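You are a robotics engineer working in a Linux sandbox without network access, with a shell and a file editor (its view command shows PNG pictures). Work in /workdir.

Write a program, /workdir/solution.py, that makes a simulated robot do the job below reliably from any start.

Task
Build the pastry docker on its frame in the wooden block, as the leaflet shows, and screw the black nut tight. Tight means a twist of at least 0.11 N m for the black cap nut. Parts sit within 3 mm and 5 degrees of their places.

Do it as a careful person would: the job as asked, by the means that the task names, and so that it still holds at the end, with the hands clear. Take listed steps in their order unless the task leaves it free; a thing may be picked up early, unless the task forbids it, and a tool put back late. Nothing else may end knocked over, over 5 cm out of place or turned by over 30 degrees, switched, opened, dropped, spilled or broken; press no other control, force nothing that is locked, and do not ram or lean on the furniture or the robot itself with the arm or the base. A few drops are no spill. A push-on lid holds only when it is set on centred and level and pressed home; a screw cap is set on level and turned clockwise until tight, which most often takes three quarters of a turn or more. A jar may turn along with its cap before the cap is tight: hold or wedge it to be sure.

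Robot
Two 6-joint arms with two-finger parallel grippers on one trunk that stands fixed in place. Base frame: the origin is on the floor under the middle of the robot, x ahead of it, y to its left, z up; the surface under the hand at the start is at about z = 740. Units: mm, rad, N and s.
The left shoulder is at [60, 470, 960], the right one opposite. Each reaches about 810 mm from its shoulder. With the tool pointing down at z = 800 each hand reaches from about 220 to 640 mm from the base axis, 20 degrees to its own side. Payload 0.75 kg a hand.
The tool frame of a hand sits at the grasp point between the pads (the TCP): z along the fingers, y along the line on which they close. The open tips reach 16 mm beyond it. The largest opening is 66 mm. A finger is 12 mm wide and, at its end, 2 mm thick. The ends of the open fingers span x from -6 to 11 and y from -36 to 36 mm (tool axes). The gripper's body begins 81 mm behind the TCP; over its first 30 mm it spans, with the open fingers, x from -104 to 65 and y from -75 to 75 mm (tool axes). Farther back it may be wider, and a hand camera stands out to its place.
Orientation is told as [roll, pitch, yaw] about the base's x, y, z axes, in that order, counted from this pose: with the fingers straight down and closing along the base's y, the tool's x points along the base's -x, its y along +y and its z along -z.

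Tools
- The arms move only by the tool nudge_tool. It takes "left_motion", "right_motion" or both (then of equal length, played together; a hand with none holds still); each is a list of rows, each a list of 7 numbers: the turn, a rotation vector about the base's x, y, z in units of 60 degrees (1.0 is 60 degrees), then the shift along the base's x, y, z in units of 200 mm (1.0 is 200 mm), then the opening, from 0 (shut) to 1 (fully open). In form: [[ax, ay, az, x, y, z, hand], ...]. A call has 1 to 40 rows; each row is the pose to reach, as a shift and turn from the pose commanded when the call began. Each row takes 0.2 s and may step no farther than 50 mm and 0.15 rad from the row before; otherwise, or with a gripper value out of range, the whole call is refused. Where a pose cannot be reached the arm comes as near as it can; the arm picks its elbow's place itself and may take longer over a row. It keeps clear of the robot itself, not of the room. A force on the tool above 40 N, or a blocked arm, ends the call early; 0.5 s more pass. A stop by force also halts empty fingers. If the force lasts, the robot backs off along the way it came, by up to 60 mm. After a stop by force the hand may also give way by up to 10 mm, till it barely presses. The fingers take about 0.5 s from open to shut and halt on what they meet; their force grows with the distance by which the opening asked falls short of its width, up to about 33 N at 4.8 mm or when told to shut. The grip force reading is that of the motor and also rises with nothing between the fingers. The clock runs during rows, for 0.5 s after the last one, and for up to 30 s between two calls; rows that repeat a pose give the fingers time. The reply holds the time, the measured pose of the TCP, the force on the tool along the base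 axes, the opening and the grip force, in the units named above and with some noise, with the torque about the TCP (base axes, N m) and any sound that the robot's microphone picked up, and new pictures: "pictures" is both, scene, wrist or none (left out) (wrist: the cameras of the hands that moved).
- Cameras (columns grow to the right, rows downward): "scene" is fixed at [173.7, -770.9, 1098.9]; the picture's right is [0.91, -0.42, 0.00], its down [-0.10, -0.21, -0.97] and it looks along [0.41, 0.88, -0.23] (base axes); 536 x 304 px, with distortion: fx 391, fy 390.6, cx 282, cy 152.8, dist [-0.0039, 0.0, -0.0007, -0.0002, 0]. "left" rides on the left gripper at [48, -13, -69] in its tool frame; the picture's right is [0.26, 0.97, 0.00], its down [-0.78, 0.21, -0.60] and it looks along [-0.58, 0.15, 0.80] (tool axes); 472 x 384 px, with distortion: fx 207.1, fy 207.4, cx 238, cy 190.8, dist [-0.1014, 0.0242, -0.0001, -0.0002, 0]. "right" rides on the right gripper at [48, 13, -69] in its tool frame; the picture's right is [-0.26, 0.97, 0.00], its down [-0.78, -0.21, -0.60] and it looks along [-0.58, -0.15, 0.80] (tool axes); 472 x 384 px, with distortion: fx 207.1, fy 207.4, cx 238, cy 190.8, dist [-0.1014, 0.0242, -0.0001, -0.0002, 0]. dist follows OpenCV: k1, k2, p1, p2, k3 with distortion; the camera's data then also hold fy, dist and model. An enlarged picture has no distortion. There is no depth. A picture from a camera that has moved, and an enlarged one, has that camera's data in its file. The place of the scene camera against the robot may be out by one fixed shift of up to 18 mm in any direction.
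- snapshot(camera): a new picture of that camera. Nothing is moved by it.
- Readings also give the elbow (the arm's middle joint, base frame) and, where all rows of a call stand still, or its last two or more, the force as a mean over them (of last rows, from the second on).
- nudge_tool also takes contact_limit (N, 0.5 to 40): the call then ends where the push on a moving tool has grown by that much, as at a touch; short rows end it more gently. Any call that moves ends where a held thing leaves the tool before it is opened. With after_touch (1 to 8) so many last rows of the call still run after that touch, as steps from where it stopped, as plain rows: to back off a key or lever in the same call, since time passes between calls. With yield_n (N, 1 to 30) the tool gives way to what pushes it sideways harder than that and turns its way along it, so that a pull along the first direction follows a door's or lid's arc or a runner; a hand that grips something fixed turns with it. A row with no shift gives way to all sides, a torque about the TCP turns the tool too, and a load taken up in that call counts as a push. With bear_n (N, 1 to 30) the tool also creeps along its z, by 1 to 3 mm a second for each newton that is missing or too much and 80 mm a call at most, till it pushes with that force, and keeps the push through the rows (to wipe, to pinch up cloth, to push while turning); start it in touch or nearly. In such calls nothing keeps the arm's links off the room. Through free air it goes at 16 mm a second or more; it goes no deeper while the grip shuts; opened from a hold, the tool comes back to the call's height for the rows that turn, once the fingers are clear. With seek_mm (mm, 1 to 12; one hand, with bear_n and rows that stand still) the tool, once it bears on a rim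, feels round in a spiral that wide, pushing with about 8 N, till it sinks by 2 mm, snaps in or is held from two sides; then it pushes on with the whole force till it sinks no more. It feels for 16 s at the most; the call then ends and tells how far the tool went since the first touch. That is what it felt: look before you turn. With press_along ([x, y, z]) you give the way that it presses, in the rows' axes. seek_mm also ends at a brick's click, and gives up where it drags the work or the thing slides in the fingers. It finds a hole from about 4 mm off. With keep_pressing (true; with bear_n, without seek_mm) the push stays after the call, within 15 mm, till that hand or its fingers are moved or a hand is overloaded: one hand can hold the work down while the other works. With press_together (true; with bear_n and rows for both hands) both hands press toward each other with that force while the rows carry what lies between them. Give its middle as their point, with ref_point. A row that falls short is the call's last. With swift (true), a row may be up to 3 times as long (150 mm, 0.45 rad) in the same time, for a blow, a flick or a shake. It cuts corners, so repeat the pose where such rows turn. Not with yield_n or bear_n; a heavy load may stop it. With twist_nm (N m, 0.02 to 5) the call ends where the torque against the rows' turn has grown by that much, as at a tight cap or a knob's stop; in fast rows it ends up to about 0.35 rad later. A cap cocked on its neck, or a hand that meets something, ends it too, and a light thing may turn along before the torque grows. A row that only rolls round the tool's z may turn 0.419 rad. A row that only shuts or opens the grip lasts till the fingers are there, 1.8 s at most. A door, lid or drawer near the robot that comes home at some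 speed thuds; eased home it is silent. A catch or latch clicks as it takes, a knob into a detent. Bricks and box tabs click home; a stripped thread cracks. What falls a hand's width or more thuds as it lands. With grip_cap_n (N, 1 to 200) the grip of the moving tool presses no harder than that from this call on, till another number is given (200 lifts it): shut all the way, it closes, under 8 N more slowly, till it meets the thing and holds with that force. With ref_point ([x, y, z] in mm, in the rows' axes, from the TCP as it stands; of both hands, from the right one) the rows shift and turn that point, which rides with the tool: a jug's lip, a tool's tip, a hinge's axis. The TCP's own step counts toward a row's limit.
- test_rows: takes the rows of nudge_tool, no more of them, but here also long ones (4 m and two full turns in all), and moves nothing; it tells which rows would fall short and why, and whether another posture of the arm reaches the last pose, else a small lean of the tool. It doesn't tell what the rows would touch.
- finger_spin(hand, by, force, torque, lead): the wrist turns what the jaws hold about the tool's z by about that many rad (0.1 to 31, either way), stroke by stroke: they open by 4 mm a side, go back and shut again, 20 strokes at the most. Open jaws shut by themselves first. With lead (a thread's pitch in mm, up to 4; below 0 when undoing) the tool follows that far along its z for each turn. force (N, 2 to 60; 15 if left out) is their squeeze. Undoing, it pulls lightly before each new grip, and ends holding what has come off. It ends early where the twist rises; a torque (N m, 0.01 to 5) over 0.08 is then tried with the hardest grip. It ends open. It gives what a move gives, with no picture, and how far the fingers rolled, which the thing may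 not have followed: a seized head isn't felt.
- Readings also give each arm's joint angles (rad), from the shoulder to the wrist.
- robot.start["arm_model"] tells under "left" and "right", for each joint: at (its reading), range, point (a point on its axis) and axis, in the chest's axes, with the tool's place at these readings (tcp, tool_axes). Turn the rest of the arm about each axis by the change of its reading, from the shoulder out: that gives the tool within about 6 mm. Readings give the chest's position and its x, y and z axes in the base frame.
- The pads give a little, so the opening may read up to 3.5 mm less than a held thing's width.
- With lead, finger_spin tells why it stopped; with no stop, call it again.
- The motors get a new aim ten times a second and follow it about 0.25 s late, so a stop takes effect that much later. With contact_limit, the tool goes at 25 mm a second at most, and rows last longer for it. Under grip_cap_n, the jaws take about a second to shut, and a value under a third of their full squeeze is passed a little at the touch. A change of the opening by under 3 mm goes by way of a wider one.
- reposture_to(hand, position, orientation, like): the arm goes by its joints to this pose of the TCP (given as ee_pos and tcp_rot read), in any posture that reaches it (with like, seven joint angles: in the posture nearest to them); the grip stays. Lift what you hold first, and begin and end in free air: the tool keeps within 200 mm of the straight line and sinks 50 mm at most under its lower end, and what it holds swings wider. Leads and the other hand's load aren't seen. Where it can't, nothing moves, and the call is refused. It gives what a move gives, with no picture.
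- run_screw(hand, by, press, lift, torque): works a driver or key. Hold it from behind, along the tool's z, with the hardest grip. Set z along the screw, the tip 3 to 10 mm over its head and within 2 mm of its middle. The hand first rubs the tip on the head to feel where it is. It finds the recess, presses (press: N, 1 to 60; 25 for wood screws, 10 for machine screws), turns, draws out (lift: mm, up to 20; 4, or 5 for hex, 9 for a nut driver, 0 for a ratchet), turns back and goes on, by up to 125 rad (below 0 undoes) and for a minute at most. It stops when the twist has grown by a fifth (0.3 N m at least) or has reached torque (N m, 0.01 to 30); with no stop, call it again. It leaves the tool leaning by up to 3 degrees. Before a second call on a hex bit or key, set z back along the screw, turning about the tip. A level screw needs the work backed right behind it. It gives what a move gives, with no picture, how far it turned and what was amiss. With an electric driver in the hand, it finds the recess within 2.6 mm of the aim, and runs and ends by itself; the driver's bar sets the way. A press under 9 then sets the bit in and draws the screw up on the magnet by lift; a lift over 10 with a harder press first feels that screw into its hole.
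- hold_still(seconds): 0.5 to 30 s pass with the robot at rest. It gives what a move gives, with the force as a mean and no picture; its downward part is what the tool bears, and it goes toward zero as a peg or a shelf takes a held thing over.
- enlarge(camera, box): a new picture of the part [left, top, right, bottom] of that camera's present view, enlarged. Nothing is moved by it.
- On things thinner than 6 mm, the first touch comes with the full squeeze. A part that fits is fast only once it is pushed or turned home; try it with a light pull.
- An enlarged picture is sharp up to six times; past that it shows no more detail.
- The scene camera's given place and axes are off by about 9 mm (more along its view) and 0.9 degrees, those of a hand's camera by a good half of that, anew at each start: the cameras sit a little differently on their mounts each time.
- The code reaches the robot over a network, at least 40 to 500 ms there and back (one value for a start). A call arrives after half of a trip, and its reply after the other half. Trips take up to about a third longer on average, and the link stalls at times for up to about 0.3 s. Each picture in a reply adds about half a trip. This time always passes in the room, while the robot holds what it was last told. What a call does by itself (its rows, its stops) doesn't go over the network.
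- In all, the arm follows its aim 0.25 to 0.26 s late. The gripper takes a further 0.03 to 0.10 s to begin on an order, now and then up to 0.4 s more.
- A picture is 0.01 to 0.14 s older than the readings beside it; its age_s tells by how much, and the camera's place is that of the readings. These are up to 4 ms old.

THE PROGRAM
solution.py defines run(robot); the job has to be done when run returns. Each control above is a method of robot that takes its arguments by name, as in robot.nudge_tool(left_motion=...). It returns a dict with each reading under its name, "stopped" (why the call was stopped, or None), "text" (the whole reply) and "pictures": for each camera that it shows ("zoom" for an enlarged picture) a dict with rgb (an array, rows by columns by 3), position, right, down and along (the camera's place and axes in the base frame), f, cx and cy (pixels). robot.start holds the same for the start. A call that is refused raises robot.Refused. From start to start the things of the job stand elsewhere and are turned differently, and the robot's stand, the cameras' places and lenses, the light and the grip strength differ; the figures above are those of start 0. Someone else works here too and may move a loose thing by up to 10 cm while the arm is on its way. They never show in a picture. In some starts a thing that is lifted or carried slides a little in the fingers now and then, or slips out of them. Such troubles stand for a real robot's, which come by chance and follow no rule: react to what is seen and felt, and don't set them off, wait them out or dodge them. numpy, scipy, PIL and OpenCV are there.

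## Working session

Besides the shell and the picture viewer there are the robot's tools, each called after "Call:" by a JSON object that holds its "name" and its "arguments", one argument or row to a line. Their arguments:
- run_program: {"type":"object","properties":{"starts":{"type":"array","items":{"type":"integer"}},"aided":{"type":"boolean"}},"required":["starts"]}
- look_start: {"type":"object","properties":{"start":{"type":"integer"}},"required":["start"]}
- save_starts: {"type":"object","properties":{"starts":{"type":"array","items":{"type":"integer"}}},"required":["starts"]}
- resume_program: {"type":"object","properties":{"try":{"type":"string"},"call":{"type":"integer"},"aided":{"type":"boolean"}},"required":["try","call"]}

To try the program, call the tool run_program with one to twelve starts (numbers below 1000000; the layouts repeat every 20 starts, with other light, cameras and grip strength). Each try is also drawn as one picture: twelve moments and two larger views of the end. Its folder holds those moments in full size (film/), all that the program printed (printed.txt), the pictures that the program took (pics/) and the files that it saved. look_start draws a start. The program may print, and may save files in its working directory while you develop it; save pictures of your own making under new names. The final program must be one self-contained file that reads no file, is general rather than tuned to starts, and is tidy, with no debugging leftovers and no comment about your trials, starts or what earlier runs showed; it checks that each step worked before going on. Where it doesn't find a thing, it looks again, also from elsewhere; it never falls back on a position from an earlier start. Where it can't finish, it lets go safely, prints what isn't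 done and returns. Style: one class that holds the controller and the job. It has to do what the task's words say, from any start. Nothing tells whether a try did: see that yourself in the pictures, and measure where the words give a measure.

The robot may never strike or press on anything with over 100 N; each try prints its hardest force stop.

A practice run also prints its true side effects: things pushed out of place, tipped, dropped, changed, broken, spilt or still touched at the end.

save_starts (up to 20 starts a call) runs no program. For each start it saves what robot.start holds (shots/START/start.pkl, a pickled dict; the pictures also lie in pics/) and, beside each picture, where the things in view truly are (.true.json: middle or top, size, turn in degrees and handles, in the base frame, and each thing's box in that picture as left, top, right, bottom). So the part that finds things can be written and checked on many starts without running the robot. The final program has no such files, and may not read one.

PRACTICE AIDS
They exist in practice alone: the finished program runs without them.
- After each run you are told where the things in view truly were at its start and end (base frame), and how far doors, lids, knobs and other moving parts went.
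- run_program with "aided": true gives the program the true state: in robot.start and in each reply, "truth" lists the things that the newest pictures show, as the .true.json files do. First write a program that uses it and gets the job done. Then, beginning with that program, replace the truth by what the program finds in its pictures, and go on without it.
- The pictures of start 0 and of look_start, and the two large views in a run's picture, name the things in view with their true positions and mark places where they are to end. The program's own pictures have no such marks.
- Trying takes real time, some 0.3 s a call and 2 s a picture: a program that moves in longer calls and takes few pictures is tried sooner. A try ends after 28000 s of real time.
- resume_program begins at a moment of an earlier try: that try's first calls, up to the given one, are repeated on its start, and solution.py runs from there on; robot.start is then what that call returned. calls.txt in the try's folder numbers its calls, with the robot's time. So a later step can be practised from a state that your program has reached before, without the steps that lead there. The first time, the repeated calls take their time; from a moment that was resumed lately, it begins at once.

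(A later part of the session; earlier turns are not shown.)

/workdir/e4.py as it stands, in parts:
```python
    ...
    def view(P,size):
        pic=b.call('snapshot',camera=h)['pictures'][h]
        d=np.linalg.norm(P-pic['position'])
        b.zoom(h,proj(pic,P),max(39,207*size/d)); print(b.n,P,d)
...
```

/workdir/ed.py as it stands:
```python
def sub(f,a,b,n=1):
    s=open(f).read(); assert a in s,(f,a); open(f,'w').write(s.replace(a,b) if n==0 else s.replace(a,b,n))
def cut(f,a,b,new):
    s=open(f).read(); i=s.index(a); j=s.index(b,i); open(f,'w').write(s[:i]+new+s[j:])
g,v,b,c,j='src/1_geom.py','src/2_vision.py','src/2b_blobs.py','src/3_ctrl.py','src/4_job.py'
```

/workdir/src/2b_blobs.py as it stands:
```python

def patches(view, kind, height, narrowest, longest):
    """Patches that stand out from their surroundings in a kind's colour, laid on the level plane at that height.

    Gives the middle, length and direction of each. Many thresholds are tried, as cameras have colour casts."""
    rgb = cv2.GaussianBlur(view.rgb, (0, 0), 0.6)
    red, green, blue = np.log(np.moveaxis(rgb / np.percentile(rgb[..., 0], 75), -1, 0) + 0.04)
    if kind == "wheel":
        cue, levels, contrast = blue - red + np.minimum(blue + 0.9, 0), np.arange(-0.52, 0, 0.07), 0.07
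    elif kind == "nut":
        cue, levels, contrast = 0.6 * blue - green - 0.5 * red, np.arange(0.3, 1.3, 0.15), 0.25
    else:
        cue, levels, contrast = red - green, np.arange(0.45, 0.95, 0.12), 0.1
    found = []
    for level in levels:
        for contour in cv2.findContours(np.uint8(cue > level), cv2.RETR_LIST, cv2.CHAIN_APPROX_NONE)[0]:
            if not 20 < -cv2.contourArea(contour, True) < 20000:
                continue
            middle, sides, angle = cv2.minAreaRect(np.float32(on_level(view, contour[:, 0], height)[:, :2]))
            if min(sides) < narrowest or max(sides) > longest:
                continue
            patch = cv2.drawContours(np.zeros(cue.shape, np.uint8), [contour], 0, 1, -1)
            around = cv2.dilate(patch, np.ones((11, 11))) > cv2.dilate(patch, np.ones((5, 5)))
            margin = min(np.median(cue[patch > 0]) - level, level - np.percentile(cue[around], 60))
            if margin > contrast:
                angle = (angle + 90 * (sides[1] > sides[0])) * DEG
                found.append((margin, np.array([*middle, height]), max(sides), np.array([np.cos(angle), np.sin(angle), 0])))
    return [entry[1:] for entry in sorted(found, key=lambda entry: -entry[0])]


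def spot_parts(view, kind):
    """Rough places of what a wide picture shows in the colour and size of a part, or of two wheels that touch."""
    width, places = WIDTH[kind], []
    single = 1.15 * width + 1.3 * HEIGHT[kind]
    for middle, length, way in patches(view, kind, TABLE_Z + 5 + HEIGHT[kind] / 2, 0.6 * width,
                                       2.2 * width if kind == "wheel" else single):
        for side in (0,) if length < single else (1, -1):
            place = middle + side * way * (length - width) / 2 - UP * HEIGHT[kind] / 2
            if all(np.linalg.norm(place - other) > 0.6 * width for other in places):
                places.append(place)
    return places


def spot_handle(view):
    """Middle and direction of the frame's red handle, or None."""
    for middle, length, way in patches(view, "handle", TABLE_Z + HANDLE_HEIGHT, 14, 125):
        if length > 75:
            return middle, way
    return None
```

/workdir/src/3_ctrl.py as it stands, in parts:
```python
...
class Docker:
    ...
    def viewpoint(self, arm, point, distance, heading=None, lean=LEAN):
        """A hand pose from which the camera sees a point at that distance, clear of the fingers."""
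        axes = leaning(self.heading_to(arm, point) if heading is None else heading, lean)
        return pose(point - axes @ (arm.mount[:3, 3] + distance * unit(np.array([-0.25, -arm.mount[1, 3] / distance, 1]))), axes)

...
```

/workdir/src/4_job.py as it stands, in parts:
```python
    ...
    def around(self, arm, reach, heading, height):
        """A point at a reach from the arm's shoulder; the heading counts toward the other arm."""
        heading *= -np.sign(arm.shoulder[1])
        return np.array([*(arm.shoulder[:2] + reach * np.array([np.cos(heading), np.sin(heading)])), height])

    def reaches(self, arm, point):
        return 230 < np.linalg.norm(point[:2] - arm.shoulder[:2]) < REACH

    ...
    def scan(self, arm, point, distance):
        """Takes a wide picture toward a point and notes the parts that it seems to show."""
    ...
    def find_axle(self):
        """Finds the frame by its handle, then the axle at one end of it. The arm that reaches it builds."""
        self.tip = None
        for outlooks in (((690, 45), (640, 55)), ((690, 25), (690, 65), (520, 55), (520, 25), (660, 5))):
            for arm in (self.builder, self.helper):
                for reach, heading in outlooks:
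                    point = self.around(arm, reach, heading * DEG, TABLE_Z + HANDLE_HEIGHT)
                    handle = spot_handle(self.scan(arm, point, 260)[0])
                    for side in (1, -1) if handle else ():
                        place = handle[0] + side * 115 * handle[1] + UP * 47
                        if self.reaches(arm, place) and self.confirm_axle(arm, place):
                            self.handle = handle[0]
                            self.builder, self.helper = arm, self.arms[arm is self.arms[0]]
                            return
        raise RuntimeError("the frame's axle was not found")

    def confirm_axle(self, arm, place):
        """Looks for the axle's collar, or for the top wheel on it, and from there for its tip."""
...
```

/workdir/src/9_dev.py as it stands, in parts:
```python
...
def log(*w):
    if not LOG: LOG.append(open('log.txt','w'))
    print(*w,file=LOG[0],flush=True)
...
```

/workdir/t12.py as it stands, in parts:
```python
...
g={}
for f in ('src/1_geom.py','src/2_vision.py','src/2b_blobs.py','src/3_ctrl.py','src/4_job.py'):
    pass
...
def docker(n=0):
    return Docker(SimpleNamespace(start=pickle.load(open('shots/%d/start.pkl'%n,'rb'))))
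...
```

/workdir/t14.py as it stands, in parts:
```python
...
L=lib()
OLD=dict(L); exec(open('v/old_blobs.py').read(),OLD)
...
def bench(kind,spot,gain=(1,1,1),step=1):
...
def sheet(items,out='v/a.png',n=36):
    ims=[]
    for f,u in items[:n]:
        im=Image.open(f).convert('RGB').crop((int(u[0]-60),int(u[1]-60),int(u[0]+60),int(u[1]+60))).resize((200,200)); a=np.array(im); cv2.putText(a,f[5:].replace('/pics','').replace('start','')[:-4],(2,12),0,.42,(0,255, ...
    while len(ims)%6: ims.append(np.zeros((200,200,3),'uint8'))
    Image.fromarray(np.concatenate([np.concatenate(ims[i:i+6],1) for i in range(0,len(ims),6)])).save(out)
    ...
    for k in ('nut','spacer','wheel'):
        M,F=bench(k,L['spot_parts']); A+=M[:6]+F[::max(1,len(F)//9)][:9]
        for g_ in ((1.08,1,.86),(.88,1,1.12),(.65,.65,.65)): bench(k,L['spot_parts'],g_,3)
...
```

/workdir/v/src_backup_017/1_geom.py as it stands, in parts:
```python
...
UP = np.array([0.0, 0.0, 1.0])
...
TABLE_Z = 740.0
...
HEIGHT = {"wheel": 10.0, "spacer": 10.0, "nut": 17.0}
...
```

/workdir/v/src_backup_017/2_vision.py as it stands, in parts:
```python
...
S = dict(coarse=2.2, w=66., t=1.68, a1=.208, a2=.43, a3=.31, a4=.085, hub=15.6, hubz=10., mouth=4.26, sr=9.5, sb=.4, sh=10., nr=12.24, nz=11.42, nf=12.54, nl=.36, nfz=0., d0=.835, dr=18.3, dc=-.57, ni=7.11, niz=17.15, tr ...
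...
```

View /workdir/v/a.png

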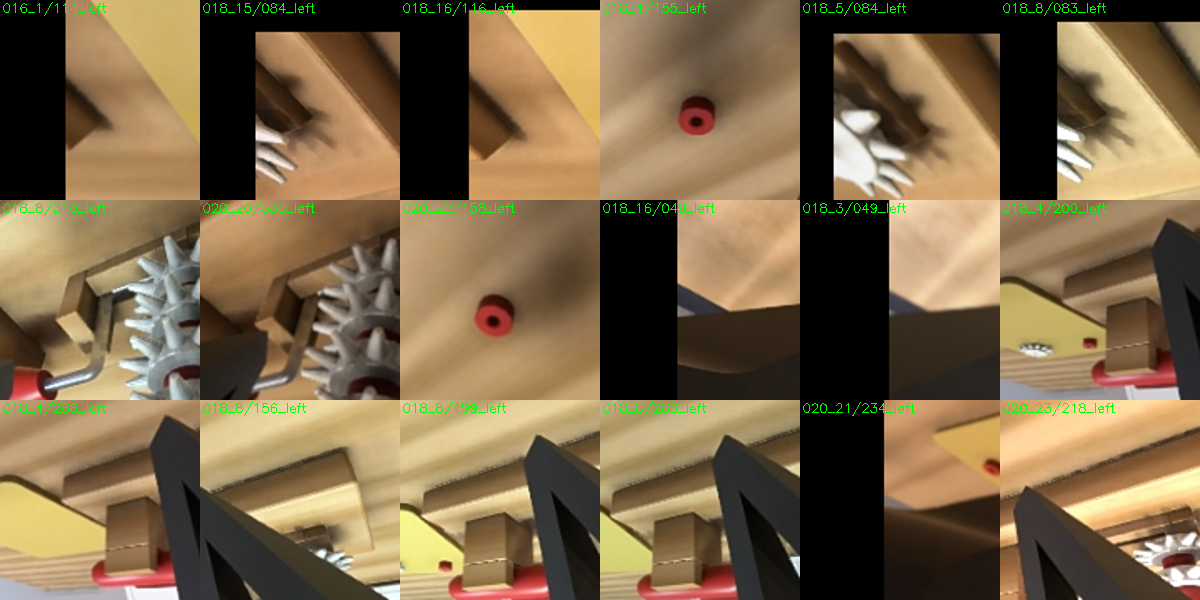

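```bash
cd /workdir && python - <<'E'
from t14 import *
src=open('src/2b_blobs.py').read()
on="0.6 * blue - green - 0.5 * red, np.arange(0.3, 1.3, 0.15), 0.25"
for new in ("blue - 2 * red, np.arange(-0.2, 1.1, 0.15), 0.3","blue - 2 * red, np.arange(-0.2, 1.1, 0.15), 0.4","0.7*blue - 1.7 * red, np.arange(0.0, 1.2, 0.15), 0.35",):
    exec(src.replace(on,new),L); print(new); bench('nut',L['spot_parts']); bench('nut',L['spot_parts'],(.88,1,1.12),2); bench('nut',L['spot_parts'],(1.08,1,.86),2)
ow="np.arange(-0.52, 0, 0.07), 0.07"
for new in ("np.arange(-0.6, 0, 0.05), 0.09","np.arange(-0.6, 0, 0.05), 0.11"):
    exec(src.replace(ow,new),L); print(new); bench('wheel',L['spot_parts']); bench('wheel',L['spot_parts'],(.88,1,1.12),3); bench('wheel',L['spot_parts'],(1.08,1,.86),3)
exec(src,L)
ok=[0,0];bad=0
for f,v,T in V:
    a,b=OLD['spot_handle'](v),L['spot_handle'](v); ok[0]+=a is not None; ok[1]+=b is not None
    if a is not None and b is None: print('lost',f)
    if b is not None and (abs(b[1][0])>.35 or np.linalg.norm(b[0][:2]-[536,-50])>70): print('bad',f,b)
print(ok)
E
```

```text
blue - 2 * red, np.arange(-0.2, 1.1, 0.15), 0.3
nut (1, 1, 1) hit 97 miss 0 false 14 ms 45
nut (0.88, 1, 1.12) hit 50 miss 0 false 5 ms 50
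nut (1.08, 1, 0.86) hit 50 miss 0 false 7 ms 46
blue - 2 * red, np.arange(-0.2, 1.1, 0.15), 0.4
nut (1, 1, 1) hit 97 miss 0 false 1 ms 47
nut (0.88, 1, 1.12) hit 50 miss 0 false 0 ms 51
nut (1.08, 1, 0.86) hit 50 miss 0 false 0 ms 45
0.7*blue - 1.7 * red, np.arange(0.0, 1.2, 0.15), 0.35
nut (1, 1, 1) hit 97 miss 0 false 6 ms 48
nut (0.88, 1, 1.12) hit 50 miss 0 false 2 ms 47
nut (1.08, 1, 0.86) hit 50 miss 0 false 3 ms 43
np.arange(-0.6, 0, 0.05), 0.09
wheel (1, 1, 1) hit 399 miss 0 false 50 ms 66
wheel (0.88, 1, 1.12) hit 130 miss 0 false 31 ms 64
wheel (1.08, 1, 0.86) hit 130 miss 0 false 5 ms 43
np.arange(-0.6, 0, 0.05), 0.11
wheel (1, 1, 1) hit 399 miss 0 false 26 ms 65
wheel (0.88, 1, 1.12) hit 130 miss 0 false 13 ms 83
wheel (1.08, 1, 0.86) hit 130 miss 0 false 2 ms 55
bad runs/016_start1/pics/030_left.png (array([1134.08,   73.27,  818.  ]), array([-0.96,  0.28,  0.  ]))
bad runs/016_start1/pics/160_left.png (array([620.32, -93.23, 818.  ]), array([-0.16,  0.99,  0.  ]))
bad runs/016_start1/pics/168_left.png (array([620.88, -91.54, 818.  ]), array([-0.26,  0.97,  0.  ]))
bad runs/016_start1/pics/250_left.png (array([622.71, -91.35, 818.  ]), array([-0.26,  0.96,  0.  ]))
bad runs/016_start1/pics/277_right.png (array([920.2,  98.9, 818. ]), array([0.75, 0.66, 0.  ]))
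bad runs/016_start1/pics/294_left.png (array([623.12, -93.43, 818.  ]), array([-0.26,  0.97,  0.  ]))
bad runs/016_start1/pics/341_left.png (array([621.45, -87.46, 818.  ]), array([-0.27,  0.96,  0.  ]))
bad runs/018_start11/pics/157_left.png (array([571.63, -58.81, 818.  ]), array([-0.91,  0.42,  0.  ]))
bad runs/018_start11/pics/227_left.png (array([571.27, -56.02, 818.  ]), array([-0.89,  0.46,  0.  ]))
bad runs/018_start11/pics/271_left.png (array([574.21, -57.84, 818.  ]), array([-0.89,  0.46,  0.  ]))
bad runs/018_start11/pics/324_left.png (array([574.49, -56.97, 818.  ]), array([-0.88,  0.47,  0.  ]))
bad runs/018_start11/pics/348_left.png (array([703.85, -98.54, 818.  ]), array([-0.09,  1.  ,  0.  ]))
bad runs/018_start14/pics/007_right.png (array([693.81, -59.67, 818.  ]), array([0.35, 0.94, 0.  ]))
bad runs/018_start14/pics/023_right.png (array([695.58, -55.89, 818.  ]), array([0.34, 0.94, 0.  ]))
bad runs/018_start14/pics/029_left.png (array([1018.36,   80.61,  818.  ]), array([-0.95,  0.31,  0.  ]))
bad runs/018_start14/pics/046_left.png (array([1228.21,  -64.81,  818.  ]), array([-0.93,  0.37,  0.  ]))
bad runs/018_start14/pics/158_left.png (array([537.48, -58.79, 818.  ]), array([-0.91,  0.41,  0.  ]))
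bad runs/018_start14/pics/188_right.png (array([658.8 , -81.39, 818.  ]), array([0.44, 0.9 , 0.  ]))
bad runs/018_start14/pics/206_left.png (array([535.28, -60.55, 818.  ]), array([-0.92,  0.38,  0.  ]))
bad runs/018_start14/pics/229_left.png (array([535.57, -59.12, 818.  ]), array([-0.92,  0.39,  0.  ]))
bad runs/018_start14/pics/295_left.png (array([535.65, -60.87, 818.  ]), array([-0.92,  0.38,  0.  ]))
bad runs/018_start14/pics/329_left.png (array([528.23, -17.01, 818.  ]), array([-0.64,  0.77,  0.  ]))
bad runs/018_start14/pics/336_left.png (array([1172.53, -316.49,  818.  ]), array([-0.91,  0.42,  0.  ]))
bad runs/018_start14/pics/338_left.png (array([ 703.01, -105.44,  818.  ]), array([-0.03,  1.  ,  0.  ]))
bad runs/018_start14/pics/341_right.png (array([695.33, -56.44, 818.  ]), array([0.35, 0.94, 0.  ]))
bad runs/018_start14/pics/343_right.png (array([650.49, -79.38, 818.  ]), array([0.43, 0.9 , 0.  ]))
bad runs/018_start14/pics/351_right.png (array([658.22, -75.74, 818.  ]), array([0.41, 0.91, 0.  ]))
bad runs/018_start14/pics/353_right.png (array([674.51, -81.36, 818.  ]), array([0.43, 0.9 , 0.  ]))
bad runs/018_start14/pics/369_left.png (array([534.75, -58.2 , 818.  ]), array([-0.91,  0.42,  0.  ]))
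bad runs/018_start15/pics/023_right.png (array([982.97,  81.84, 818.  ]), array([0.87, 0.49, 0.  ]))
bad runs/018_start15/pics/030_left.png (array([1202.17,  -92.72,  818.  ]), array([-0.92,  0.4 ,  0.  ]))
bad runs/018_start15/pics/084_left.png (array([1473.19, -941.65,  818.  ]), array([-0.78,  0.63,  0.  ]))
bad runs/018_start15/pics/157_left.png (array([526.02, -64.58, 818.  ]), array([-0.88,  0.47,  0.  ]))
bad runs/018_start15/pics/204_left.png (array([526.96, -64.56, 818.  ]), array([-0.88,  0.47,  0.  ]))
bad runs/018_start15/pics/248_left.png (array([525.93, -63.73, 818.  ]), array([-0.88,  0.47,  0.  ]))
bad runs/018_start15/pics/290_left.png (array([650.93,  32.65, 818.  ]), array([-1.  ,  0.04,  0.  ]))
bad runs/018_start15/pics/557_left.png (array([1054.25,  -54.81,  818.  ]), array([-0.86,  0.5 ,  0.  ]))
bad runs/018_start15/pics/562_right.png (array([1042.22,    5.25,  818.  ]), array([0.98, 0.21, 0.  ]))
bad runs/018_start15/pics/573_right.png (array([1154.22,  159.88,  818.  ]), array([0.84, 0.54, 0.  ]))
bad runs/018_start15/pics/576_left.png (array([ 955.8 , -242.69,  818.  ]), array([-0.74,  0.67,  0.  ]))
bad runs/018_start15/pics/578_left.png (array([533.03, -49.36, 818.  ]), array([-0.43,  0.9 ,  0.  ]))
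bad runs/018_start15/pics/580_left.png (array([482.81,  -2.6 , 818.  ]), array([-0.72,  0.69,  0.  ]))
bad runs/018_start15/pics/586_left.png (array([519.22,  -4.31, 818.  ]), array([-0.37,  0.93,  0.  ]))
bad runs/018_start15/pics/588_left.png (array([996.84,  40.28, 818.  ]), array([-0.89,  0.45,  0.  ]))
bad runs/018_start15/pics/594_right.png (array([2094.07,  -10.81,  818.  ]), array([-1.  ,  0.08,  0.  ]))
bad runs/018_start16/pics/023_right.png (array([703.32, -19.37, 818.  ]), array([0.36, 0.93, 0.  ]))
bad runs/018_start16/pics/030_left.png (array([1089.08,   81.89,  818.  ]), array([-0.96,  0.28,  0.  ]))
bad runs/018_start16/pics/170_left.png (array([1803.32, -198.88,  818.  ]), array([-1.  ,  0.03,  0.  ]))
bad runs/018_start16/pics/198_right.png (array([667.85, -51.85, 818.  ]), array([0.46, 0.89, 0.  ]))
bad runs/018_start16/pics/299_left.png (array([556.19, -75.39, 818.  ]), array([-0.9 ,  0.44,  0.  ]))
bad runs/018_start2/pics/007_right.png (array([1009.23,  109.35,  818.  ]), array([0.86, 0.51, 0.  ]))
bad runs/018_start2/pics/030_left.png (array([1139.89,   59.36,  818.  ]), array([-0.96,  0.27,  0.  ]))
bad runs/018_start2/pics/046_left.png (array([1096.11,   71.84,  818.  ]), array([-0.95,  0.3 ,  0.  ]))
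bad runs/018_start3/pics/055_left.png (array([705.66, -91.51, 818.  ]), array([-0.54,  0.84,  0.  ]))
bad runs/018_start3/pics/158_left.png (array([577.58, -38.68, 818.  ]), array([-0.85,  0.53,  0.  ]))
bad runs/018_start3/pics/205_left.png (array([577.52, -38.27, 818.  ]), array([-0.88,  0.48,  0.  ]))
bad runs/018_start3/pics/246_left.png (array([577.84, -39.57, 818.  ]), array([-0.88,  0.48,  0.  ]))
bad runs/018_start3/pics/288_left.png (array([575.63, -38.73, 818.  ]), array([-0.88,  0.47,  0.  ]))
bad runs/018_start4/pics/138_right.png (array([639.22, -83.33, 818.  ]), array([0.37, 0.93, 0.  ]))
bad runs/018_start4/pics/155_left.png (array([529.3 , -55.54, 818.  ]), array([-0.93,  0.38,  0.  ]))
bad runs/018_start4/pics/183_right.png (array([544.77, -67.89, 818.  ]), array([0.55, 0.83, 0.  ]))
bad runs/018_start4/pics/200_left.png (array([529.  , -55.17, 818.  ]), array([-0.92,  0.38,  0.  ]))
bad runs/018_start4/pics/244_left.png (array([528.96, -55.15, 818.  ]), array([-0.93,  0.38,  0.  ]))
bad runs/018_start4/pics/286_left.png (array([527.19, -55.61, 818.  ]), array([-0.92,  0.39,  0.  ]))
bad runs/018_start4/pics/312_left.png (array([541.9 , -35.68, 818.  ]), array([-0.4 ,  0.92,  0.  ]))
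bad runs/018_start5/pics/007_right.png (array([739.85,  -9.29, 818.  ]), array([0.31, 0.95, 0.  ]))
bad runs/018_start5/pics/116_left.png (array([994.64,  41.6 , 818.  ]), array([-0.89,  0.45,  0.  ]))
bad runs/018_start5/pics/144_right.png (array([ 716.67, -161.95,  818.  ]), array([0.19, 0.98, 0.  ]))
bad runs/018_start5/pics/161_left.png (array([530.56, -58.05, 818.  ]), array([-0.38,  0.93,  0.  ]))
bad runs/018_start5/pics/188_right.png (array([710.87, -24.49, 818.  ]), array([0.41, 0.91, 0.  ]))
bad runs/018_start5/pics/205_left.png (array([581.24, -83.53, 818.  ]), array([-0.99,  0.17,  0.  ]))
bad runs/018_start5/pics/233_left.png (array([579.88, -83.56, 818.  ]), array([-0.97,  0.24,  0.  ]))
bad runs/018_start5/pics/279_left.png (array([581.98, -83.25, 818.  ]), array([-0.97,  0.26,  0.  ]))
bad runs/018_start5/pics/326_left.png (array([727.97, -14.64, 818.  ]), array([-0.96,  0.27,  0.  ]))
bad runs/018_start5/pics/376_left.png (array([717.9 ,  -9.63, 818.  ]), array([-0.98,  0.2 ,  0.  ]))
bad runs/018_start6/pics/084_left.png (array([1903.04, -586.58,  818.  ]), array([-0.99,  0.1 ,  0.  ]))
bad runs/018_start6/pics/154_left.png (array([527.3, -41.2, 818. ]), array([-0.92,  0.39,  0.  ]))
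bad runs/018_start6/pics/203_left.png (array([526.85, -40.26, 818.  ]), array([-0.89,  0.46,  0.  ]))
bad runs/018_start6/pics/245_left.png (array([522.92, -38.12, 818.  ]), array([-0.94,  0.35,  0.  ]))
bad runs/018_start6/pics/289_left.png (array([524.27, -38.92, 818.  ]), array([-0.9 ,  0.43,  0.  ]))
bad runs/018_start6/pics/312_left.png (array([523.34, -12.02, 818.  ]), array([-0.71,  0.71,  0.  ]))
bad runs/018_start7/pics/007_right.png (array([693.92, -50.97, 818.  ]), array([0.24, 0.97, 0.  ]))
bad runs/018_start7/pics/031_right.png (array([696.6 , -48.02, 818.  ]), array([0.25, 0.97, 0.  ]))
bad runs/018_start7/pics/055_left.png (array([1172.66,  -17.63,  818.  ]), array([-0.93,  0.36,  0.  ]))
bad runs/018_start7/pics/064_left.png (array([ 594.4 , -135.02,  818.  ]), array([-0.35,  0.94,  0.  ]))
bad runs/018_start7/pics/167_left.png (array([582.34, -66.61, 818.  ]), array([-0.86,  0.51,  0.  ]))
bad runs/018_start7/pics/194_right.png (array([676.87, -75.91, 818.  ]), array([0.39, 0.92, 0.  ]))
bad runs/018_start7/pics/210_left.png (array([579.72, -64.66, 818.  ]), array([-0.84,  0.54,  0.  ]))
bad runs/018_start7/pics/248_right.png (array([686.57, -59.25, 818.  ]), array([0.25, 0.97, 0.  ]))
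bad runs/018_start7/pics/265_left.png (array([585.9 , -67.49, 818.  ]), array([-0.86,  0.51,  0.  ]))
bad runs/018_start7/pics/279_left.png (array([1164.9 ,  -12.16,  818.  ]), array([-0.93,  0.36,  0.  ]))
bad runs/018_start7/pics/281_left.png (array([ 714.77, -166.83,  818.  ]), array([-0.11,  0.99,  0.  ]))
bad runs/018_start7/pics/283_left.png (array([581.39, -68.78, 818.  ]), array([-0.72,  0.7 ,  0.  ]))
bad runs/018_start7/pics/330_left.png (array([584.68, -67.26, 818.  ]), array([-0.85,  0.52,  0.  ]))
bad runs/018_start8/pics/007_right.png (array([708.29, -36.35, 818.  ]), array([0.32, 0.95, 0.  ]))
bad runs/018_start8/pics/156_left.png (array([529.85, -59.02, 818.  ]), array([-0.9 ,  0.43,  0.  ]))
bad runs/018_start8/pics/182_right.png (array([673.51, -49.24, 818.  ]), array([0.4 , 0.92, 0.  ]))
bad runs/018_start8/pics/199_left.png (array([528.38, -58.28, 818.  ]), array([-0.9 ,  0.43,  0.  ]))
bad runs/018_start8/pics/244_left.png (array([525.32, -58.11, 818.  ]), array([-0.9 ,  0.44,  0.  ]))
bad runs/018_start8/pics/286_left.png (array([525.08, -57.28, 818.  ]), array([-0.9 ,  0.43,  0.  ]))
bad runs/018_start9/pics/054_left.png (array([714.45, -63.14, 818.  ]), array([-0.67,  0.75,  0.  ]))
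bad runs/018_start9/pics/083_left.png (array([1743.79, -829.94,  818.  ]), array([-0.96,  0.27,  0.  ]))
bad runs/018_start9/pics/178_right.png (array([665.75, -55.45, 818.  ]), array([0.37, 0.93, 0.  ]))
bad runs/020_start20/pics/007_right.png (array([1060.67,  -18.59,  818.  ]), array([0.94, 0.35, 0.  ]))
lost runs/020_start20/pics/029_left.png
bad runs/020_start20/pics/198_right.png (array([1707.09,  203.07,  818.  ]), array([0.98, 0.19, 0.  ]))
bad runs/020_start20/pics/242_right.png (array([1744.57,  264.21,  818.  ]), array([0.84, 0.55, 0.  ]))
bad runs/020_start20/pics/304_left.png (array([ 562.06, -122.29,  818.  ]), array([-0.76,  0.65,  0.  ]))
bad runs/020_start21/pics/067_left.png (array([1236.34,   67.4 ,  818.  ]), array([0.17, 0.99, 0.  ]))
bad runs/020_start21/pics/080_right.png (array([959.81, 102.32, 818.  ]), array([0.85, 0.52, 0.  ]))
bad runs/020_start21/pics/122_left.png (array([1082.42,  113.35,  818.  ]), array([-0.97,  0.23,  0.  ]))
bad runs/020_start21/pics/127_left.png (array([563.62, -32.83, 818.  ]), array([-0.71,  0.71,  0.  ]))
bad runs/020_start21/pics/129_left.png (array([588.78, -51.25, 818.  ]), array([-0.64,  0.77,  0.  ]))
bad runs/020_start21/pics/139_left.png (array([ 751.94, -111.14,  818.  ]), array([-0.28,  0.96,  0.  ]))
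bad runs/020_start21/pics/152_right.png (array([474.32, -86.72, 818.  ]), array([-0.12,  0.99,  0.  ]))
bad runs/020_start21/pics/154_right.png (array([1010.2 ,  455.88,  818.  ]), array([0.63, 0.78, 0.  ]))
bad runs/020_start21/pics/161_right.png (array([1039.51,  552.63,  818.  ]), array([0.05, 1.  , 0.  ]))
bad runs/020_start21/pics/164_left.png (array([579.27, -63.  , 818.  ]), array([-0.5 ,  0.87,  0.  ]))
bad runs/020_start21/pics/166_left.png (array([568.77, -30.  , 818.  ]), array([-0.76,  0.65,  0.  ]))
bad runs/020_start21/pics/168_left.png (array([690.94, -60.65, 818.  ]), array([-0.34,  0.94,  0.  ]))
bad runs/020_start21/pics/225_left.png (array([562.23, -31.42, 818.  ]), array([-0.71,  0.7 ,  0.  ]))
bad runs/020_start21/pics/227_left.png (array([588.84, -49.93, 818.  ]), array([-0.76,  0.65,  0.  ]))
bad runs/020_start21/pics/234_left.png (array([1063.73, -126.93,  818.  ]), array([-0.93,  0.37,  0.  ]))
bad runs/020_start21/pics/236_left.png (array([ 755.06, -110.38,  818.  ]), array([-0.12,  0.99,  0.  ]))
bad runs/020_start21/pics/249_right.png (array([475.4, -85.1, 818. ]), array([-0.11,  0.99,  0.  ]))
bad runs/020_start21/pics/251_right.png (array([1015.3 ,  454.54,  818.  ]), array([0.68, 0.73, 0.  ]))
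bad runs/020_start21/pics/257_right.png (array([2704.5, 1334.5,  818. ]), array([0.94, 0.35, 0.  ]))
bad runs/020_start21/pics/263_left.png (array([568.63, -27.84, 818.  ]), array([-0.77,  0.64,  0.  ]))
bad runs/020_start21/pics/265_left.png (array([592.7 , -45.47, 818.  ]), array([-0.69,  0.72,  0.  ]))
bad runs/020_start21/pics/271_left.png (array([1132.8 ,  242.82,  818.  ]), array([0.98, 0.18, 0.  ]))
bad runs/020_start21/pics/274_left.png (array([2306.75, -588.32,  818.  ]), array([-0.97,  0.23,  0.  ]))
bad runs/020_start21/pics/277_right.png (array([864.71,  54.11, 818.  ]), array([0.8, 0.6, 0. ]))
bad runs/020_start21/pics/286_right.png (array([479.25, -86.93, 818.  ]), array([0.99, 0.14, 0.  ]))
bad runs/020_start22/pics/030_left.png (array([1115.6 ,   67.36,  818.  ]), array([-0.96,  0.29,  0.  ]))
bad runs/020_start22/pics/056_left.png (array([ 526.22, -133.5 ,  818.  ]), array([-0.27,  0.96,  0.  ]))
bad runs/020_start22/pics/289_left.png (array([668.14,  30.53, 818.  ]), array([-1.  ,  0.03,  0.  ]))
bad runs/020_start23/pics/007_right.png (array([1046.15,   63.48,  818.  ]), array([0.88, 0.47, 0.  ]))
bad runs/020_start23/pics/023_right.png (array([1013.07,   43.92,  818.  ]), array([0.9 , 0.43, 0.  ]))
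bad runs/020_start23/pics/218_left.png (array([ 574.71, -107.93,  818.  ]), array([-0.88,  0.47,  0.  ]))
bad runs/020_start23/pics/224_left.png (array([559.77, -54.19, 818.  ]), array([-0.61,  0.79,  0.  ]))
bad runs/020_start23/pics/231_left.png (array([1061.69, -185.2 ,  818.  ]), array([-0.91,  0.42,  0.  ]))
bad runs/020_start23/pics/233_left.png (array([737.72, -96.74, 818.  ]), array([-0.06,  1.  ,  0.  ]))
bad runs/020_start23/pics/237_right.png (array([1023.93,   49.38,  818.  ]), array([0.86, 0.51, 0.  ]))
bad runs/020_start23/pics/239_right.png (array([1038.85,  -49.6 ,  818.  ]), array([1.  , 0.09, 0.  ]))
bad runs/020_start23/pics/250_right.png (array([1195.78,  118.  ,  818.  ]), array([0.88, 0.48, 0.  ]))
bad runs/020_start23/pics/255_left.png (array([541.89, -86.82, 818.  ]), array([-0.91,  0.42,  0.  ]))
bad runs/020_start23/pics/257_left.png (array([554.87, -49.79, 818.  ]), array([-0.64,  0.77,  0.  ]))
bad runs/020_start23/pics/266_left.png (array([2094.69, -675.4 ,  818.  ]), array([-0.62,  0.79,  0.  ]))
bad runs/020_start24/pics/030_left.png (array([1213.18,  -49.16,  818.  ]), array([-0.93,  0.35,  0.  ]))
lost runs/020_start24/pics/046_left.png
bad runs/020_start24/pics/162_left.png (array([508.07, -43.38, 818.  ]), array([-0.92,  0.38,  0.  ]))
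bad runs/020_start24/pics/187_right.png (array([553.95, -58.08, 818.  ]), array([0.57, 0.82, 0.  ]))
bad runs/020_start24/pics/204_left.png (array([506.4, -45.2, 818. ]), array([-0.93,  0.38,  0.  ]))
bad runs/020_start24/pics/249_left.png (array([504.38, -43.49, 818.  ]), array([-0.93,  0.35,  0.  ]))
bad runs/020_start24/pics/291_left.png (array([505.31, -45.96, 818.  ]), array([-0.93,  0.37,  0.  ]))
bad runs/020_start25/pics/007_right.png (array([733.75, -19.71, 818.  ]), array([0.31, 0.95, 0.  ]))
bad runs/020_start25/pics/116_left.png (array([996.06,  29.02, 818.  ]), array([-0.89,  0.46,  0.  ]))
bad runs/020_start25/pics/145_right.png (array([ 712.6 , -168.68,  818.  ]), array([0.31, 0.95, 0.  ]))
bad runs/020_start25/pics/191_right.png (array([712.22, -47.67, 818.  ]), array([0.71, 0.71, 0.  ]))
bad runs/020_start25/pics/235_right.png (array([1882.01,  648.97,  818.  ]), array([0.95, 0.33, 0.  ]))
bad runs/020_start25/pics/251_left.png (array([500.97, -58.73, 818.  ]), array([-0.7 ,  0.71,  0.  ]))
bad runs/020_start26/pics/056_left.png (array([536.33,   5.43, 818.  ]), array([-0.38,  0.93,  0.  ]))
bad runs/020_start26/pics/171_left.png (array([509.68, -23.54, 818.  ]), array([-0.95,  0.3 ,  0.  ]))
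bad runs/020_start26/pics/216_left.png (array([506.56, -24.29, 818.  ]), array([-0.94,  0.33,  0.  ]))
bad runs/020_start26/pics/263_left.png (array([509.59, -25.85, 818.  ]), array([-0.95,  0.32,  0.  ]))
bad runs/020_start26/pics/305_left.png (array([508.65, -24.73, 818.  ]), array([-0.95,  0.31,  0.  ]))
bad runs/020_start27/pics/111_left.png (array([1744.51, -413.66,  818.  ]), array([-1.  ,  0.04,  0.  ]))
bad runs/020_start27/pics/157_left.png (array([562.88, -46.05, 818.  ]), array([-0.88,  0.48,  0.  ]))
bad runs/020_start27/pics/183_right.png (array([652.88, -77.06, 818.  ]), array([0.38, 0.93, 0.  ]))
bad runs/020_start27/pics/201_left.png (array([563.32, -45.7 , 818.  ]), array([-0.87,  0.49,  0.  ]))
bad runs/020_start27/pics/247_left.png (array([563.83, -45.18, 818.  ]), array([-0.88,  0.48,  0.  ]))
bad runs/020_start27/pics/291_left.png (array([562.66, -47.44, 818.  ]), array([-0.88,  0.47,  0.  ]))
bad runs/020_start28/pics/158_left.png (array([574.47, -52.09, 818.  ]), array([-0.5 ,  0.87,  0.  ]))
bad runs/020_start28/pics/185_right.png (array([669.15, -57.8 , 818.  ]), array([0.39, 0.92, 0.  ]))
bad runs/020_start28/pics/202_left.png (array([573.99, -51.16, 818.  ]), array([-0.5 ,  0.87,  0.  ]))
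bad runs/020_start28/pics/291_left.png (array([572.99, -50.09, 818.  ]), array([-0.52,  0.86,  0.  ]))
bad runs/020_start29/pics/030_left.png (array([1188.88,   79.5 ,  818.  ]), array([-0.97,  0.23,  0.  ]))
bad runs/020_start29/pics/052_left.png (array([1117.85,   99.35,  818.  ]), array([-0.97,  0.25,  0.  ]))
bad runs/020_start29/pics/060_left.png (array([1762.14, -732.8 ,  818.  ]), array([-0.91,  0.41,  0.  ]))
bad runs/020_start29/pics/189_right.png (array([680.47, -47.15, 818.  ]), array([0.36, 0.93, 0.  ]))
bad runs/020_start29/pics/233_right.png (array([1692.71,  604.24,  818.  ]), array([0.91, 0.42, 0.  ]))
bad runs/020_start29/pics/248_left.png (array([1131.69,   96.51,  818.  ]), array([-0.97,  0.25,  0.  ]))
bad runs/020_start29/pics/252_left.png (array([702.08, -86.87, 818.  ]), array([-0.76,  0.65,  0.  ]))
bad runs/020_start29/pics/259_left.png (array([1076.07, -139.42,  818.  ]), array([-0.93,  0.36,  0.  ]))
bad runs/020_start29/pics/261_left.png (array([1037.62,   98.24,  818.  ]), array([-0.95,  0.31,  0.  ]))
bad runs/020_start31/pics/053_left.png (array([718.13, -78.16, 818.  ]), array([-0.68,  0.73,  0.  ]))
bad runs/020_start31/pics/159_left.png (array([565.2 , -56.45, 818.  ]), array([-0.87,  0.49,  0.  ]))
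bad runs/020_start31/pics/204_left.png (array([566.07, -56.73, 818.  ]), array([-0.86,  0.51,  0.  ]))
bad runs/020_start31/pics/214_left.png (array([691.5 , -97.66, 818.  ]), array([-0.82,  0.58,  0.  ]))
bad runs/020_start31/pics/257_left.png (array([565.91, -59.53, 818.  ]), array([-0.87,  0.48,  0.  ]))
bad runs/020_start31/pics/298_left.png (array([563.84, -58.58, 818.  ]), array([-0.9 ,  0.43,  0.  ]))
[65, 273]
```

```bash
cd /workdir && python - <<'E'
from ed import *
sub(b,"0.6 * blue - green - 0.5 * red, np.arange(0.3, 1.3, 0.15), 0.25","blue - 2 * red, np.arange(-0.2, 1.1, 0.15), 0.35")
sub(b,"np.arange(-0.52, 0, 0.07), 0.07","np.arange(-0.6, 0, 0.05), 0.1")
sub(b,"def patches(view, kind, height, narrowest, longest):","def patches(view, kind, height, widths, lengths):")
sub(b,"""            if min(sides) < narrowest or max(sides) > longest:
""","""            if not (widths[0] < min(sides) < widths[1] and lengths[0] < max(sides) < lengths[1]
                    and np.linalg.norm(middle - view.frame[:2, 3]) < 420):
""")
sub(b,"""    for middle, length, way in patches(view, kind, TABLE_Z + 5 + HEIGHT[kind] / 2, 0.6 * width,
                                       2.2 * width if kind == "wheel" else single):
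""","""    for middle, length, way in patches(view, kind, TABLE_Z + 5 + HEIGHT[kind] / 2, (0.6 * width, single),
                                       (0, 2.2 * width if kind == "wheel" else single)):
""")
open(b,'w').write(open(b).read().split("def spot_handle")[0] if 0 else open(b).read()) if 0 else None
s=open(b).read(); s=s[:s.index("def spot_handle")].rstrip()+"\n"; open(b,'w').write(s)
cut(j,"                    handle = spot_handle(","        raise RuntimeError(\"the frame's axle",'''                    view = self.scan(arm, point, 260)[0]
                    for middle, _, way in patches(view, "handle", point[2], (14, 45), (75, 125))[:1]:
                        for place in middle + UP * 47 + np.outer((115, -115), way):
                            if self.reaches(arm, place) and self.confirm_axle(arm, place):
                                self.handle = middle
                                self.builder, self.helper = arm, self.arms[arm is self.arms[0]]
                                return
''')
from t14 import *
for k in ('nut','spacer','wheel'): bench(k,L['spot_parts'])
n=[0,0,0,0]; B=[]
for f,v_,T in V:
    a,b_=OLD['spot_handle'](v_),L['patches'](v_,'handle',818,(14,45),(75,125))[:1]; n[0]+=a is not None; n[1]+=len(b_)
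    if a is not None and not b_: n[2]+=1; B.append((f,L['project'](v_,a[0])))
    if b_ and (abs(b_[0][2][0])>.35 or np.linalg.norm(b_[0][0][:2]-[536,-50])>70): n[3]+=1; B.append((f,L['project'](v_,b_[0][0])))
print('old,new,lost,bad',n); sheet(B[::max(1,len(B)//12)],n=12)
E
```

```text
nut (1, 1, 1) hit 97 miss 0 false 3 ms 55
spacer (1, 1, 1) hit 341 miss 0 false 0 ms 26
wheel (1, 1, 1) hit 399 miss 0 false 9 ms 80
old,new,lost,bad [65, 156, 10, 77]
```

View /workdir/v/a.png

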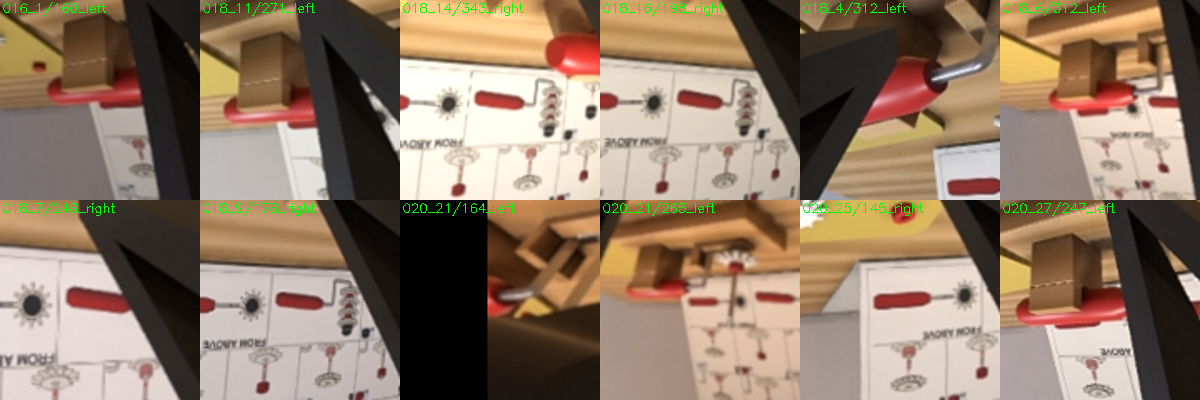

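```bash
cd /workdir && python - <<'E'
from t14 import *
import t12
d=t12.docker(); R=[]
for reach,h in ((690,45),(640,55)):
    a=d.arms[0]; p=d.around(a,reach,h*np.pi/180,818); cam=(d.viewpoint(a,p,260)@a.mount)[:3,3]
    for f,v,T in V:
        if 'left' in f and np.linalg.norm(v.frame[:3,3]-cam)<30:
            c=sorted(L['patches'](v,'handle',818,(14,45),(75,125)),key=lambda e:np.linalg.norm(e[0]-p)>130)
            R.append((reach,*(c[0][0][:2]),c[0][1],c[0][2][0]*np.sign(c[0][2][1])) if c else (reach,0,0,0,0))
R=np.array(R); print(len(R),(R[:,1]==0).sum(),R[R[:,1]==0,0]); print(np.percentile(R[R[:,1]>0],[0,10,50,90,100],axis=0))
E
```

```text
26 0 []
[[640.   520.24 -76.9   90.94  -0.11]
 [690.   528.65 -72.87 100.55  -0.1 ]
 [690.   538.97 -54.39 109.28  -0.07]
 [690.   547.32 -38.69 116.69   0.03]
 [690.   551.49 -22.62 117.74   0.18]]
```

```bash
cd /workdir && cat > t15.py <<'E'
import sys,glob,re,numpy as np
GOOD={"wheel":.38,"spacer":.38,"nut":.48,"tip":.52,"collar":.55,"fingers":.6}
for run in sorted(glob.glob('runs/%s_*'%sys.argv[1])):
    L=open(run+'/log.txt').read().split('\n'); S={}; low=[]; ev=[]; lv=0; tips=0; tw=[]
    for l in L:
        m=re.match(r'\[(\d+) \d+s\] seen (\w+) .*score (.*)',l)
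        if m:
            s=float(m[3])
            if s>GOOD[m[2]]: S.setdefault(m[2],[]).append(s)
            else: low.append('%s:%s%.2f'%(m[1],m[2][0],s))
            tips+=m[2]=='tip'
        if 'STOPPED' in l and 'twist' not in l and 'torque' not in l: ev.append(l.split()[0]+('slip' if 'left the tool' in l else l[20:90]))
        if 'heard' in l and 'STOPPED' not in l: ev.append(l.split()[0]+l.split('heard:')[1][:12])
        if 'out of reach' in l: ev.append(l.split()[0]+'reach')
        if 'LEVEL' in l: lv+=1
        if '] twist' in l: tw.append(float(re.findall(r'-?\d+\.\d*',l.split('twist')[1])[2]))
    print(run[5:],'lv',lv,'tips',tips,'down',len({l.split()[0] for l in L if 'set down' in l}),'scans',sum('scan' in l for l in L),'settle',sum('settle' in l for l in L),'min',' '.join('%s%.2f'%(k[0],min(v)) for k,v in S.items()),'| low',' '.join(low[:10]),'|',' '.join(ev),'| n',len(tw),tw[-3:])
E
python t15.py 020
```

```text
020_start20 lv 8 tips 9 down 4 scans 20 settle 23 min f0.87 w0.59 c0.78 t0.69 s0.55 n0.59 | low 35:w0.22 | [256]slip | n 32 [0.13, 0.21, 0.28]
020_start21 lv 2 tips 3 down 2 scans 67 settle 6 min f0.88 w0.49 c0.74 t0.77 s0.60 | low 46:c0.13 50:c0.13 |  | n 0 []
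020_start22 lv 8 tips 9 down 4 scans 17 settle 18 min f0.75 w0.48 c0.86 t0.76 s0.55 n0.61 | low  |  | n 26 [0.21, 0.28, 0.25]
020_start23 lv 4 tips 5 down 3 scans 41 settle 8 min f0.87 w0.60 c0.78 t0.81 s0.59 | low  | [164]slip | n 0 []
020_start24 lv 8 tips 9 down 4 scans 17 settle 28 min f0.88 w0.58 c0.80 t0.78 s0.61 n0.54 | low  |  | n 26 [0.29, 0.29, 0.44]
020_start25 lv 8 tips 9 down 4 scans 17 settle 14 min f0.84 w0.56 c0.74 t0.75 s0.53 n0.58 | low 11:w0.06 |  | n 24 [0.21, 0.25, 0.33]
020_start26 lv 8 tips 9 down 4 scans 20 settle 18 min f0.79 w0.60 c0.75 t0.76 s0.57 n0.62 | low 73:s0.04 |  | n 23 [0.13, 0.36, 0.38]
020_start27 lv 8 tips 9 down 5 scans 17 settle 21 min f0.91 w0.59 c0.81 t0.70 s0.58 n0.57 | low  |  | n 26 [0.21, 0.27, 0.35]
020_start28 lv 8 tips 10 down 4 scans 17 settle 21 min f0.91 w0.55 c0.72 t0.70 s0.57 n0.49 | low  |  | n 23 [0.11, 0.27, 0.38]
020_start29 lv 8 tips 9 down 4 scans 27 settle 17 min f0.94 w0.59 c0.79 t0.74 s0.55 n0.64 | low 29:w0.12 | [207]slip [207] thud | stop | n 27 [0.21, 0.25, 0.36]
020_start30 lv 8 tips 9 down 4 scans 17 settle 20 min f0.91 w0.61 c0.83 t0.77 s0.56 n0.63 | low  |  | n 25 [0.2, 0.23, 0.37]
020_start31 lv 8 tips 9 down 4 scans 19 settle 16 min f0.89 w0.56 c0.86 t0.75 s0.58 n0.60 | low 177:w0.04 |  | n 31 [0.18, 0.21, 0.29]
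```

```bash
cd /workdir && for r in 020_start20 020_start29 018_start7 018_start11 018_start14; do f=runs/$r/log.txt; [ -f $f ] || f=runs/$r/printed.txt; echo == $r; grep -v calibration $f | grep -B3 -A14 "STOPPED.*left the tool" | grep -v "nudge_tool: \|settle\|] held" | cut -c1-130 | head -14; done
```

```text
== 020_start20
[255 434s] seen wheel [ 625.72 -297.87  773.76] axis [-0.36  1.58] score 0.66
[255 434s]    TRUE spiked wheel [616.0, -301.0, 777.0] tilt 2 yaw -87.0
  [256] STOPPED nudge_tool stopped in row 22 (right hand): the held thing left the tool; the commanded pose is now the measured on
[261 451s] scan [('nut', [549.0, 46.0]), ('nut', [513.0, 298.0])]
[263 454s] scan [('wheel', [347.0, -16.0])]
[265 458s] scan [('wheel', [348.0, -16.0])]
[266 458s] seen wheel [350.03 -18.4  741.94] axis [0.22 0.18] score 0.68
[266 458s]    TRUE spiked wheel [354.0, -14.0, 745.0] tilt 0 yaw -34.0
[269 465s] seen wheel [349.66 -18.59 741.53] axis [0.03 0.15] score 0.67
[269 465s]    TRUE spiked wheel [354.0, -14.0, 745.0] tilt 0 yaw -34.0
[273 469s] seen wheel [348.6  -17.97 760.79] axis [0.25 0.08] score 0.65
[273 469s]    TRUE spiked wheel [353.0, -13.0, 765.0] tilt 0 yaw -34.0
[275 474s] seen tip [535.73  58.74 865.75] axis [ 0.99 -0.04] score 0.85
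[276 474s] seen wheel [537.8   61.31 906.14] axis [ 0.16 -0.15] score 0.59
== 020_start29
[206 360s] seen spacer [ 627.35 -196.4   768.88] axis [1.18 0.11] score 0.82
[206 360s]    TRUE red spacer [631.0, -198.0, 772.0] tilt 1 yaw -94.0
  [207] STOPPED nudge_tool stopped in row 11 (right hand): the held thing left the tool; the commanded pose is now the measured on
[212 372s] scan [('nut', [518.0, 303.0])]
[214 376s] scan []
[216 380s] scan [('nut', [521.0, 301.0])]
[218 383s] scan []
[220 387s] scan [('wheel', [547.0, 643.0])]
[222 393s] scan []
[224 397s] scan []
[227 404s] scan [('wheel', [619.0, -286.0]), ('spacer', [607.0, -166.0])]
[229 408s] scan [('wheel', [618.0, -289.0]), ('spacer', [607.0, -169.0])]
[230 408s] seen spacer [ 602.6  -169.71  750.36] axis [0.37 0.09] score 0.76
[230 408s]    TRUE red spacer [606.0, -172.0, 754.0] tilt 0 yaw -76.0
== 018_start7
[233 475s] seen spacer [354.61   1.02 762.07] axis [ 0.34 -0.72] score 0.85
[233 475s]    TRUE red spacer [364.0, 4.0, 765.0] tilt 1 yaw -50.0
  [234] STOPPED nudge_tool stopped in row 12 (left hand): the held thing left the tool; the commanded pose is now the measured one
[238 486s] scan [('nut', [508.0, 300.0])]
[240 491s] scan [('spacer', [397.0, 56.0])]
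[242 495s] scan [('spacer', [397.0, 57.0])]
[243 495s] seen spacer [398.95  54.63 741.07] axis [ 0.26 -0.25] score 0.77
[243 495s]    TRUE red spacer [408.0, 58.0, 745.0] tilt 180 yaw 132.0
[246 502s] seen spacer [398.48  54.99 741.18] axis [ 0.06 -0.08] score 0.79
[246 502s]    TRUE red spacer [408.0, 58.0, 745.0] tilt 180 yaw 132.0
[251 509s] seen spacer [398.79  55.57 763.24] axis [0.46 0.22] score 0.84
[251 509s]    TRUE red spacer [408.0, 58.0, 766.0] tilt 180 yaw 132.0
[253 514s] seen tip [529.25  64.25 866.8 ] axis [0.34 0.16] score 0.83
--
== 018_start11
[121 208s] seen spacer [ 511.52 -290.26  774.44] axis [ 0.67 -0.66] score 0.76
[121 208s]    TRUE red spacer [510.0, -290.0, 778.0] tilt 1 yaw -95.0
  [122] STOPPED nudge_tool stopped in row 11 (right hand): the held thing left the tool; the commanded pose is now the measured on
[124 222s] set down [ 1.49 -2.56  1.22]
[129 234s] scan []
[132 243s] scan [('wheel', [623.0, -294.0]), ('spacer', [643.0, -200.0])]
[133 243s] seen spacer [ 638.89 -201.92  751.33] axis [ 0.42 -0.02] score 0.77
[133 243s]    TRUE red spacer [638.0, -201.0, 754.0] tilt 0 yaw -96.0
[136 248s] seen spacer [ 638.62 -202.14  751.29] axis [0.29 0.02] score 0.63
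[136 248s]    TRUE red spacer [638.0, -201.0, 754.0] tilt 0 yaw -96.0
[141 254s] seen spacer [ 638.38 -202.62  771.57] axis [1.19 0.26] score 0.8
[141 254s]    TRUE red spacer [638.0, -201.0, 774.0] tilt 1 yaw -96.0
[143 262s] set down [0.92 1.59 2.62]
== 018_start14
[166 287s] seen wheel [ 517.16 -215.69  776.71] axis [-0.29  0.22] score 0.64
[166 287s]    TRUE spiked wheel [511.0, -210.0, 778.0] tilt 0 yaw -78.0
  [167] STOPPED nudge_tool stopped in row 11 (right hand): the held thing left the tool; the commanded pose is now the measured on
[169 300s] set down [ 5.23 -2.54  2.93]
[174 313s] scan []
[177 321s] scan [('wheel', [627.0, -296.0]), ('spacer', [640.0, -201.0])]
[178 321s] seen wheel [ 621.67 -298.01  752.93] axis [-0.04 -0.01] score 0.63
[178 321s]    TRUE spiked wheel [616.0, -290.0, 754.0] tilt 0 yaw -83.0
[181 327s] seen wheel [ 621.47 -298.01  752.96] axis [ 0.01 -0.22] score 0.72
[181 327s]    TRUE spiked wheel [616.0, -290.0, 754.0] tilt 0 yaw -83.0
[187 336s] seen wheel [ 619.38 -299.16  775.35] axis [ 0.42 -0.4 ] score 0.66
[187 336s]    TRUE spiked wheel [614.0, -291.0, 776.0] tilt 1 yaw -83.0
--
[534 1006s] nut from tip [ 3.75 -0.08 -8.02]
```

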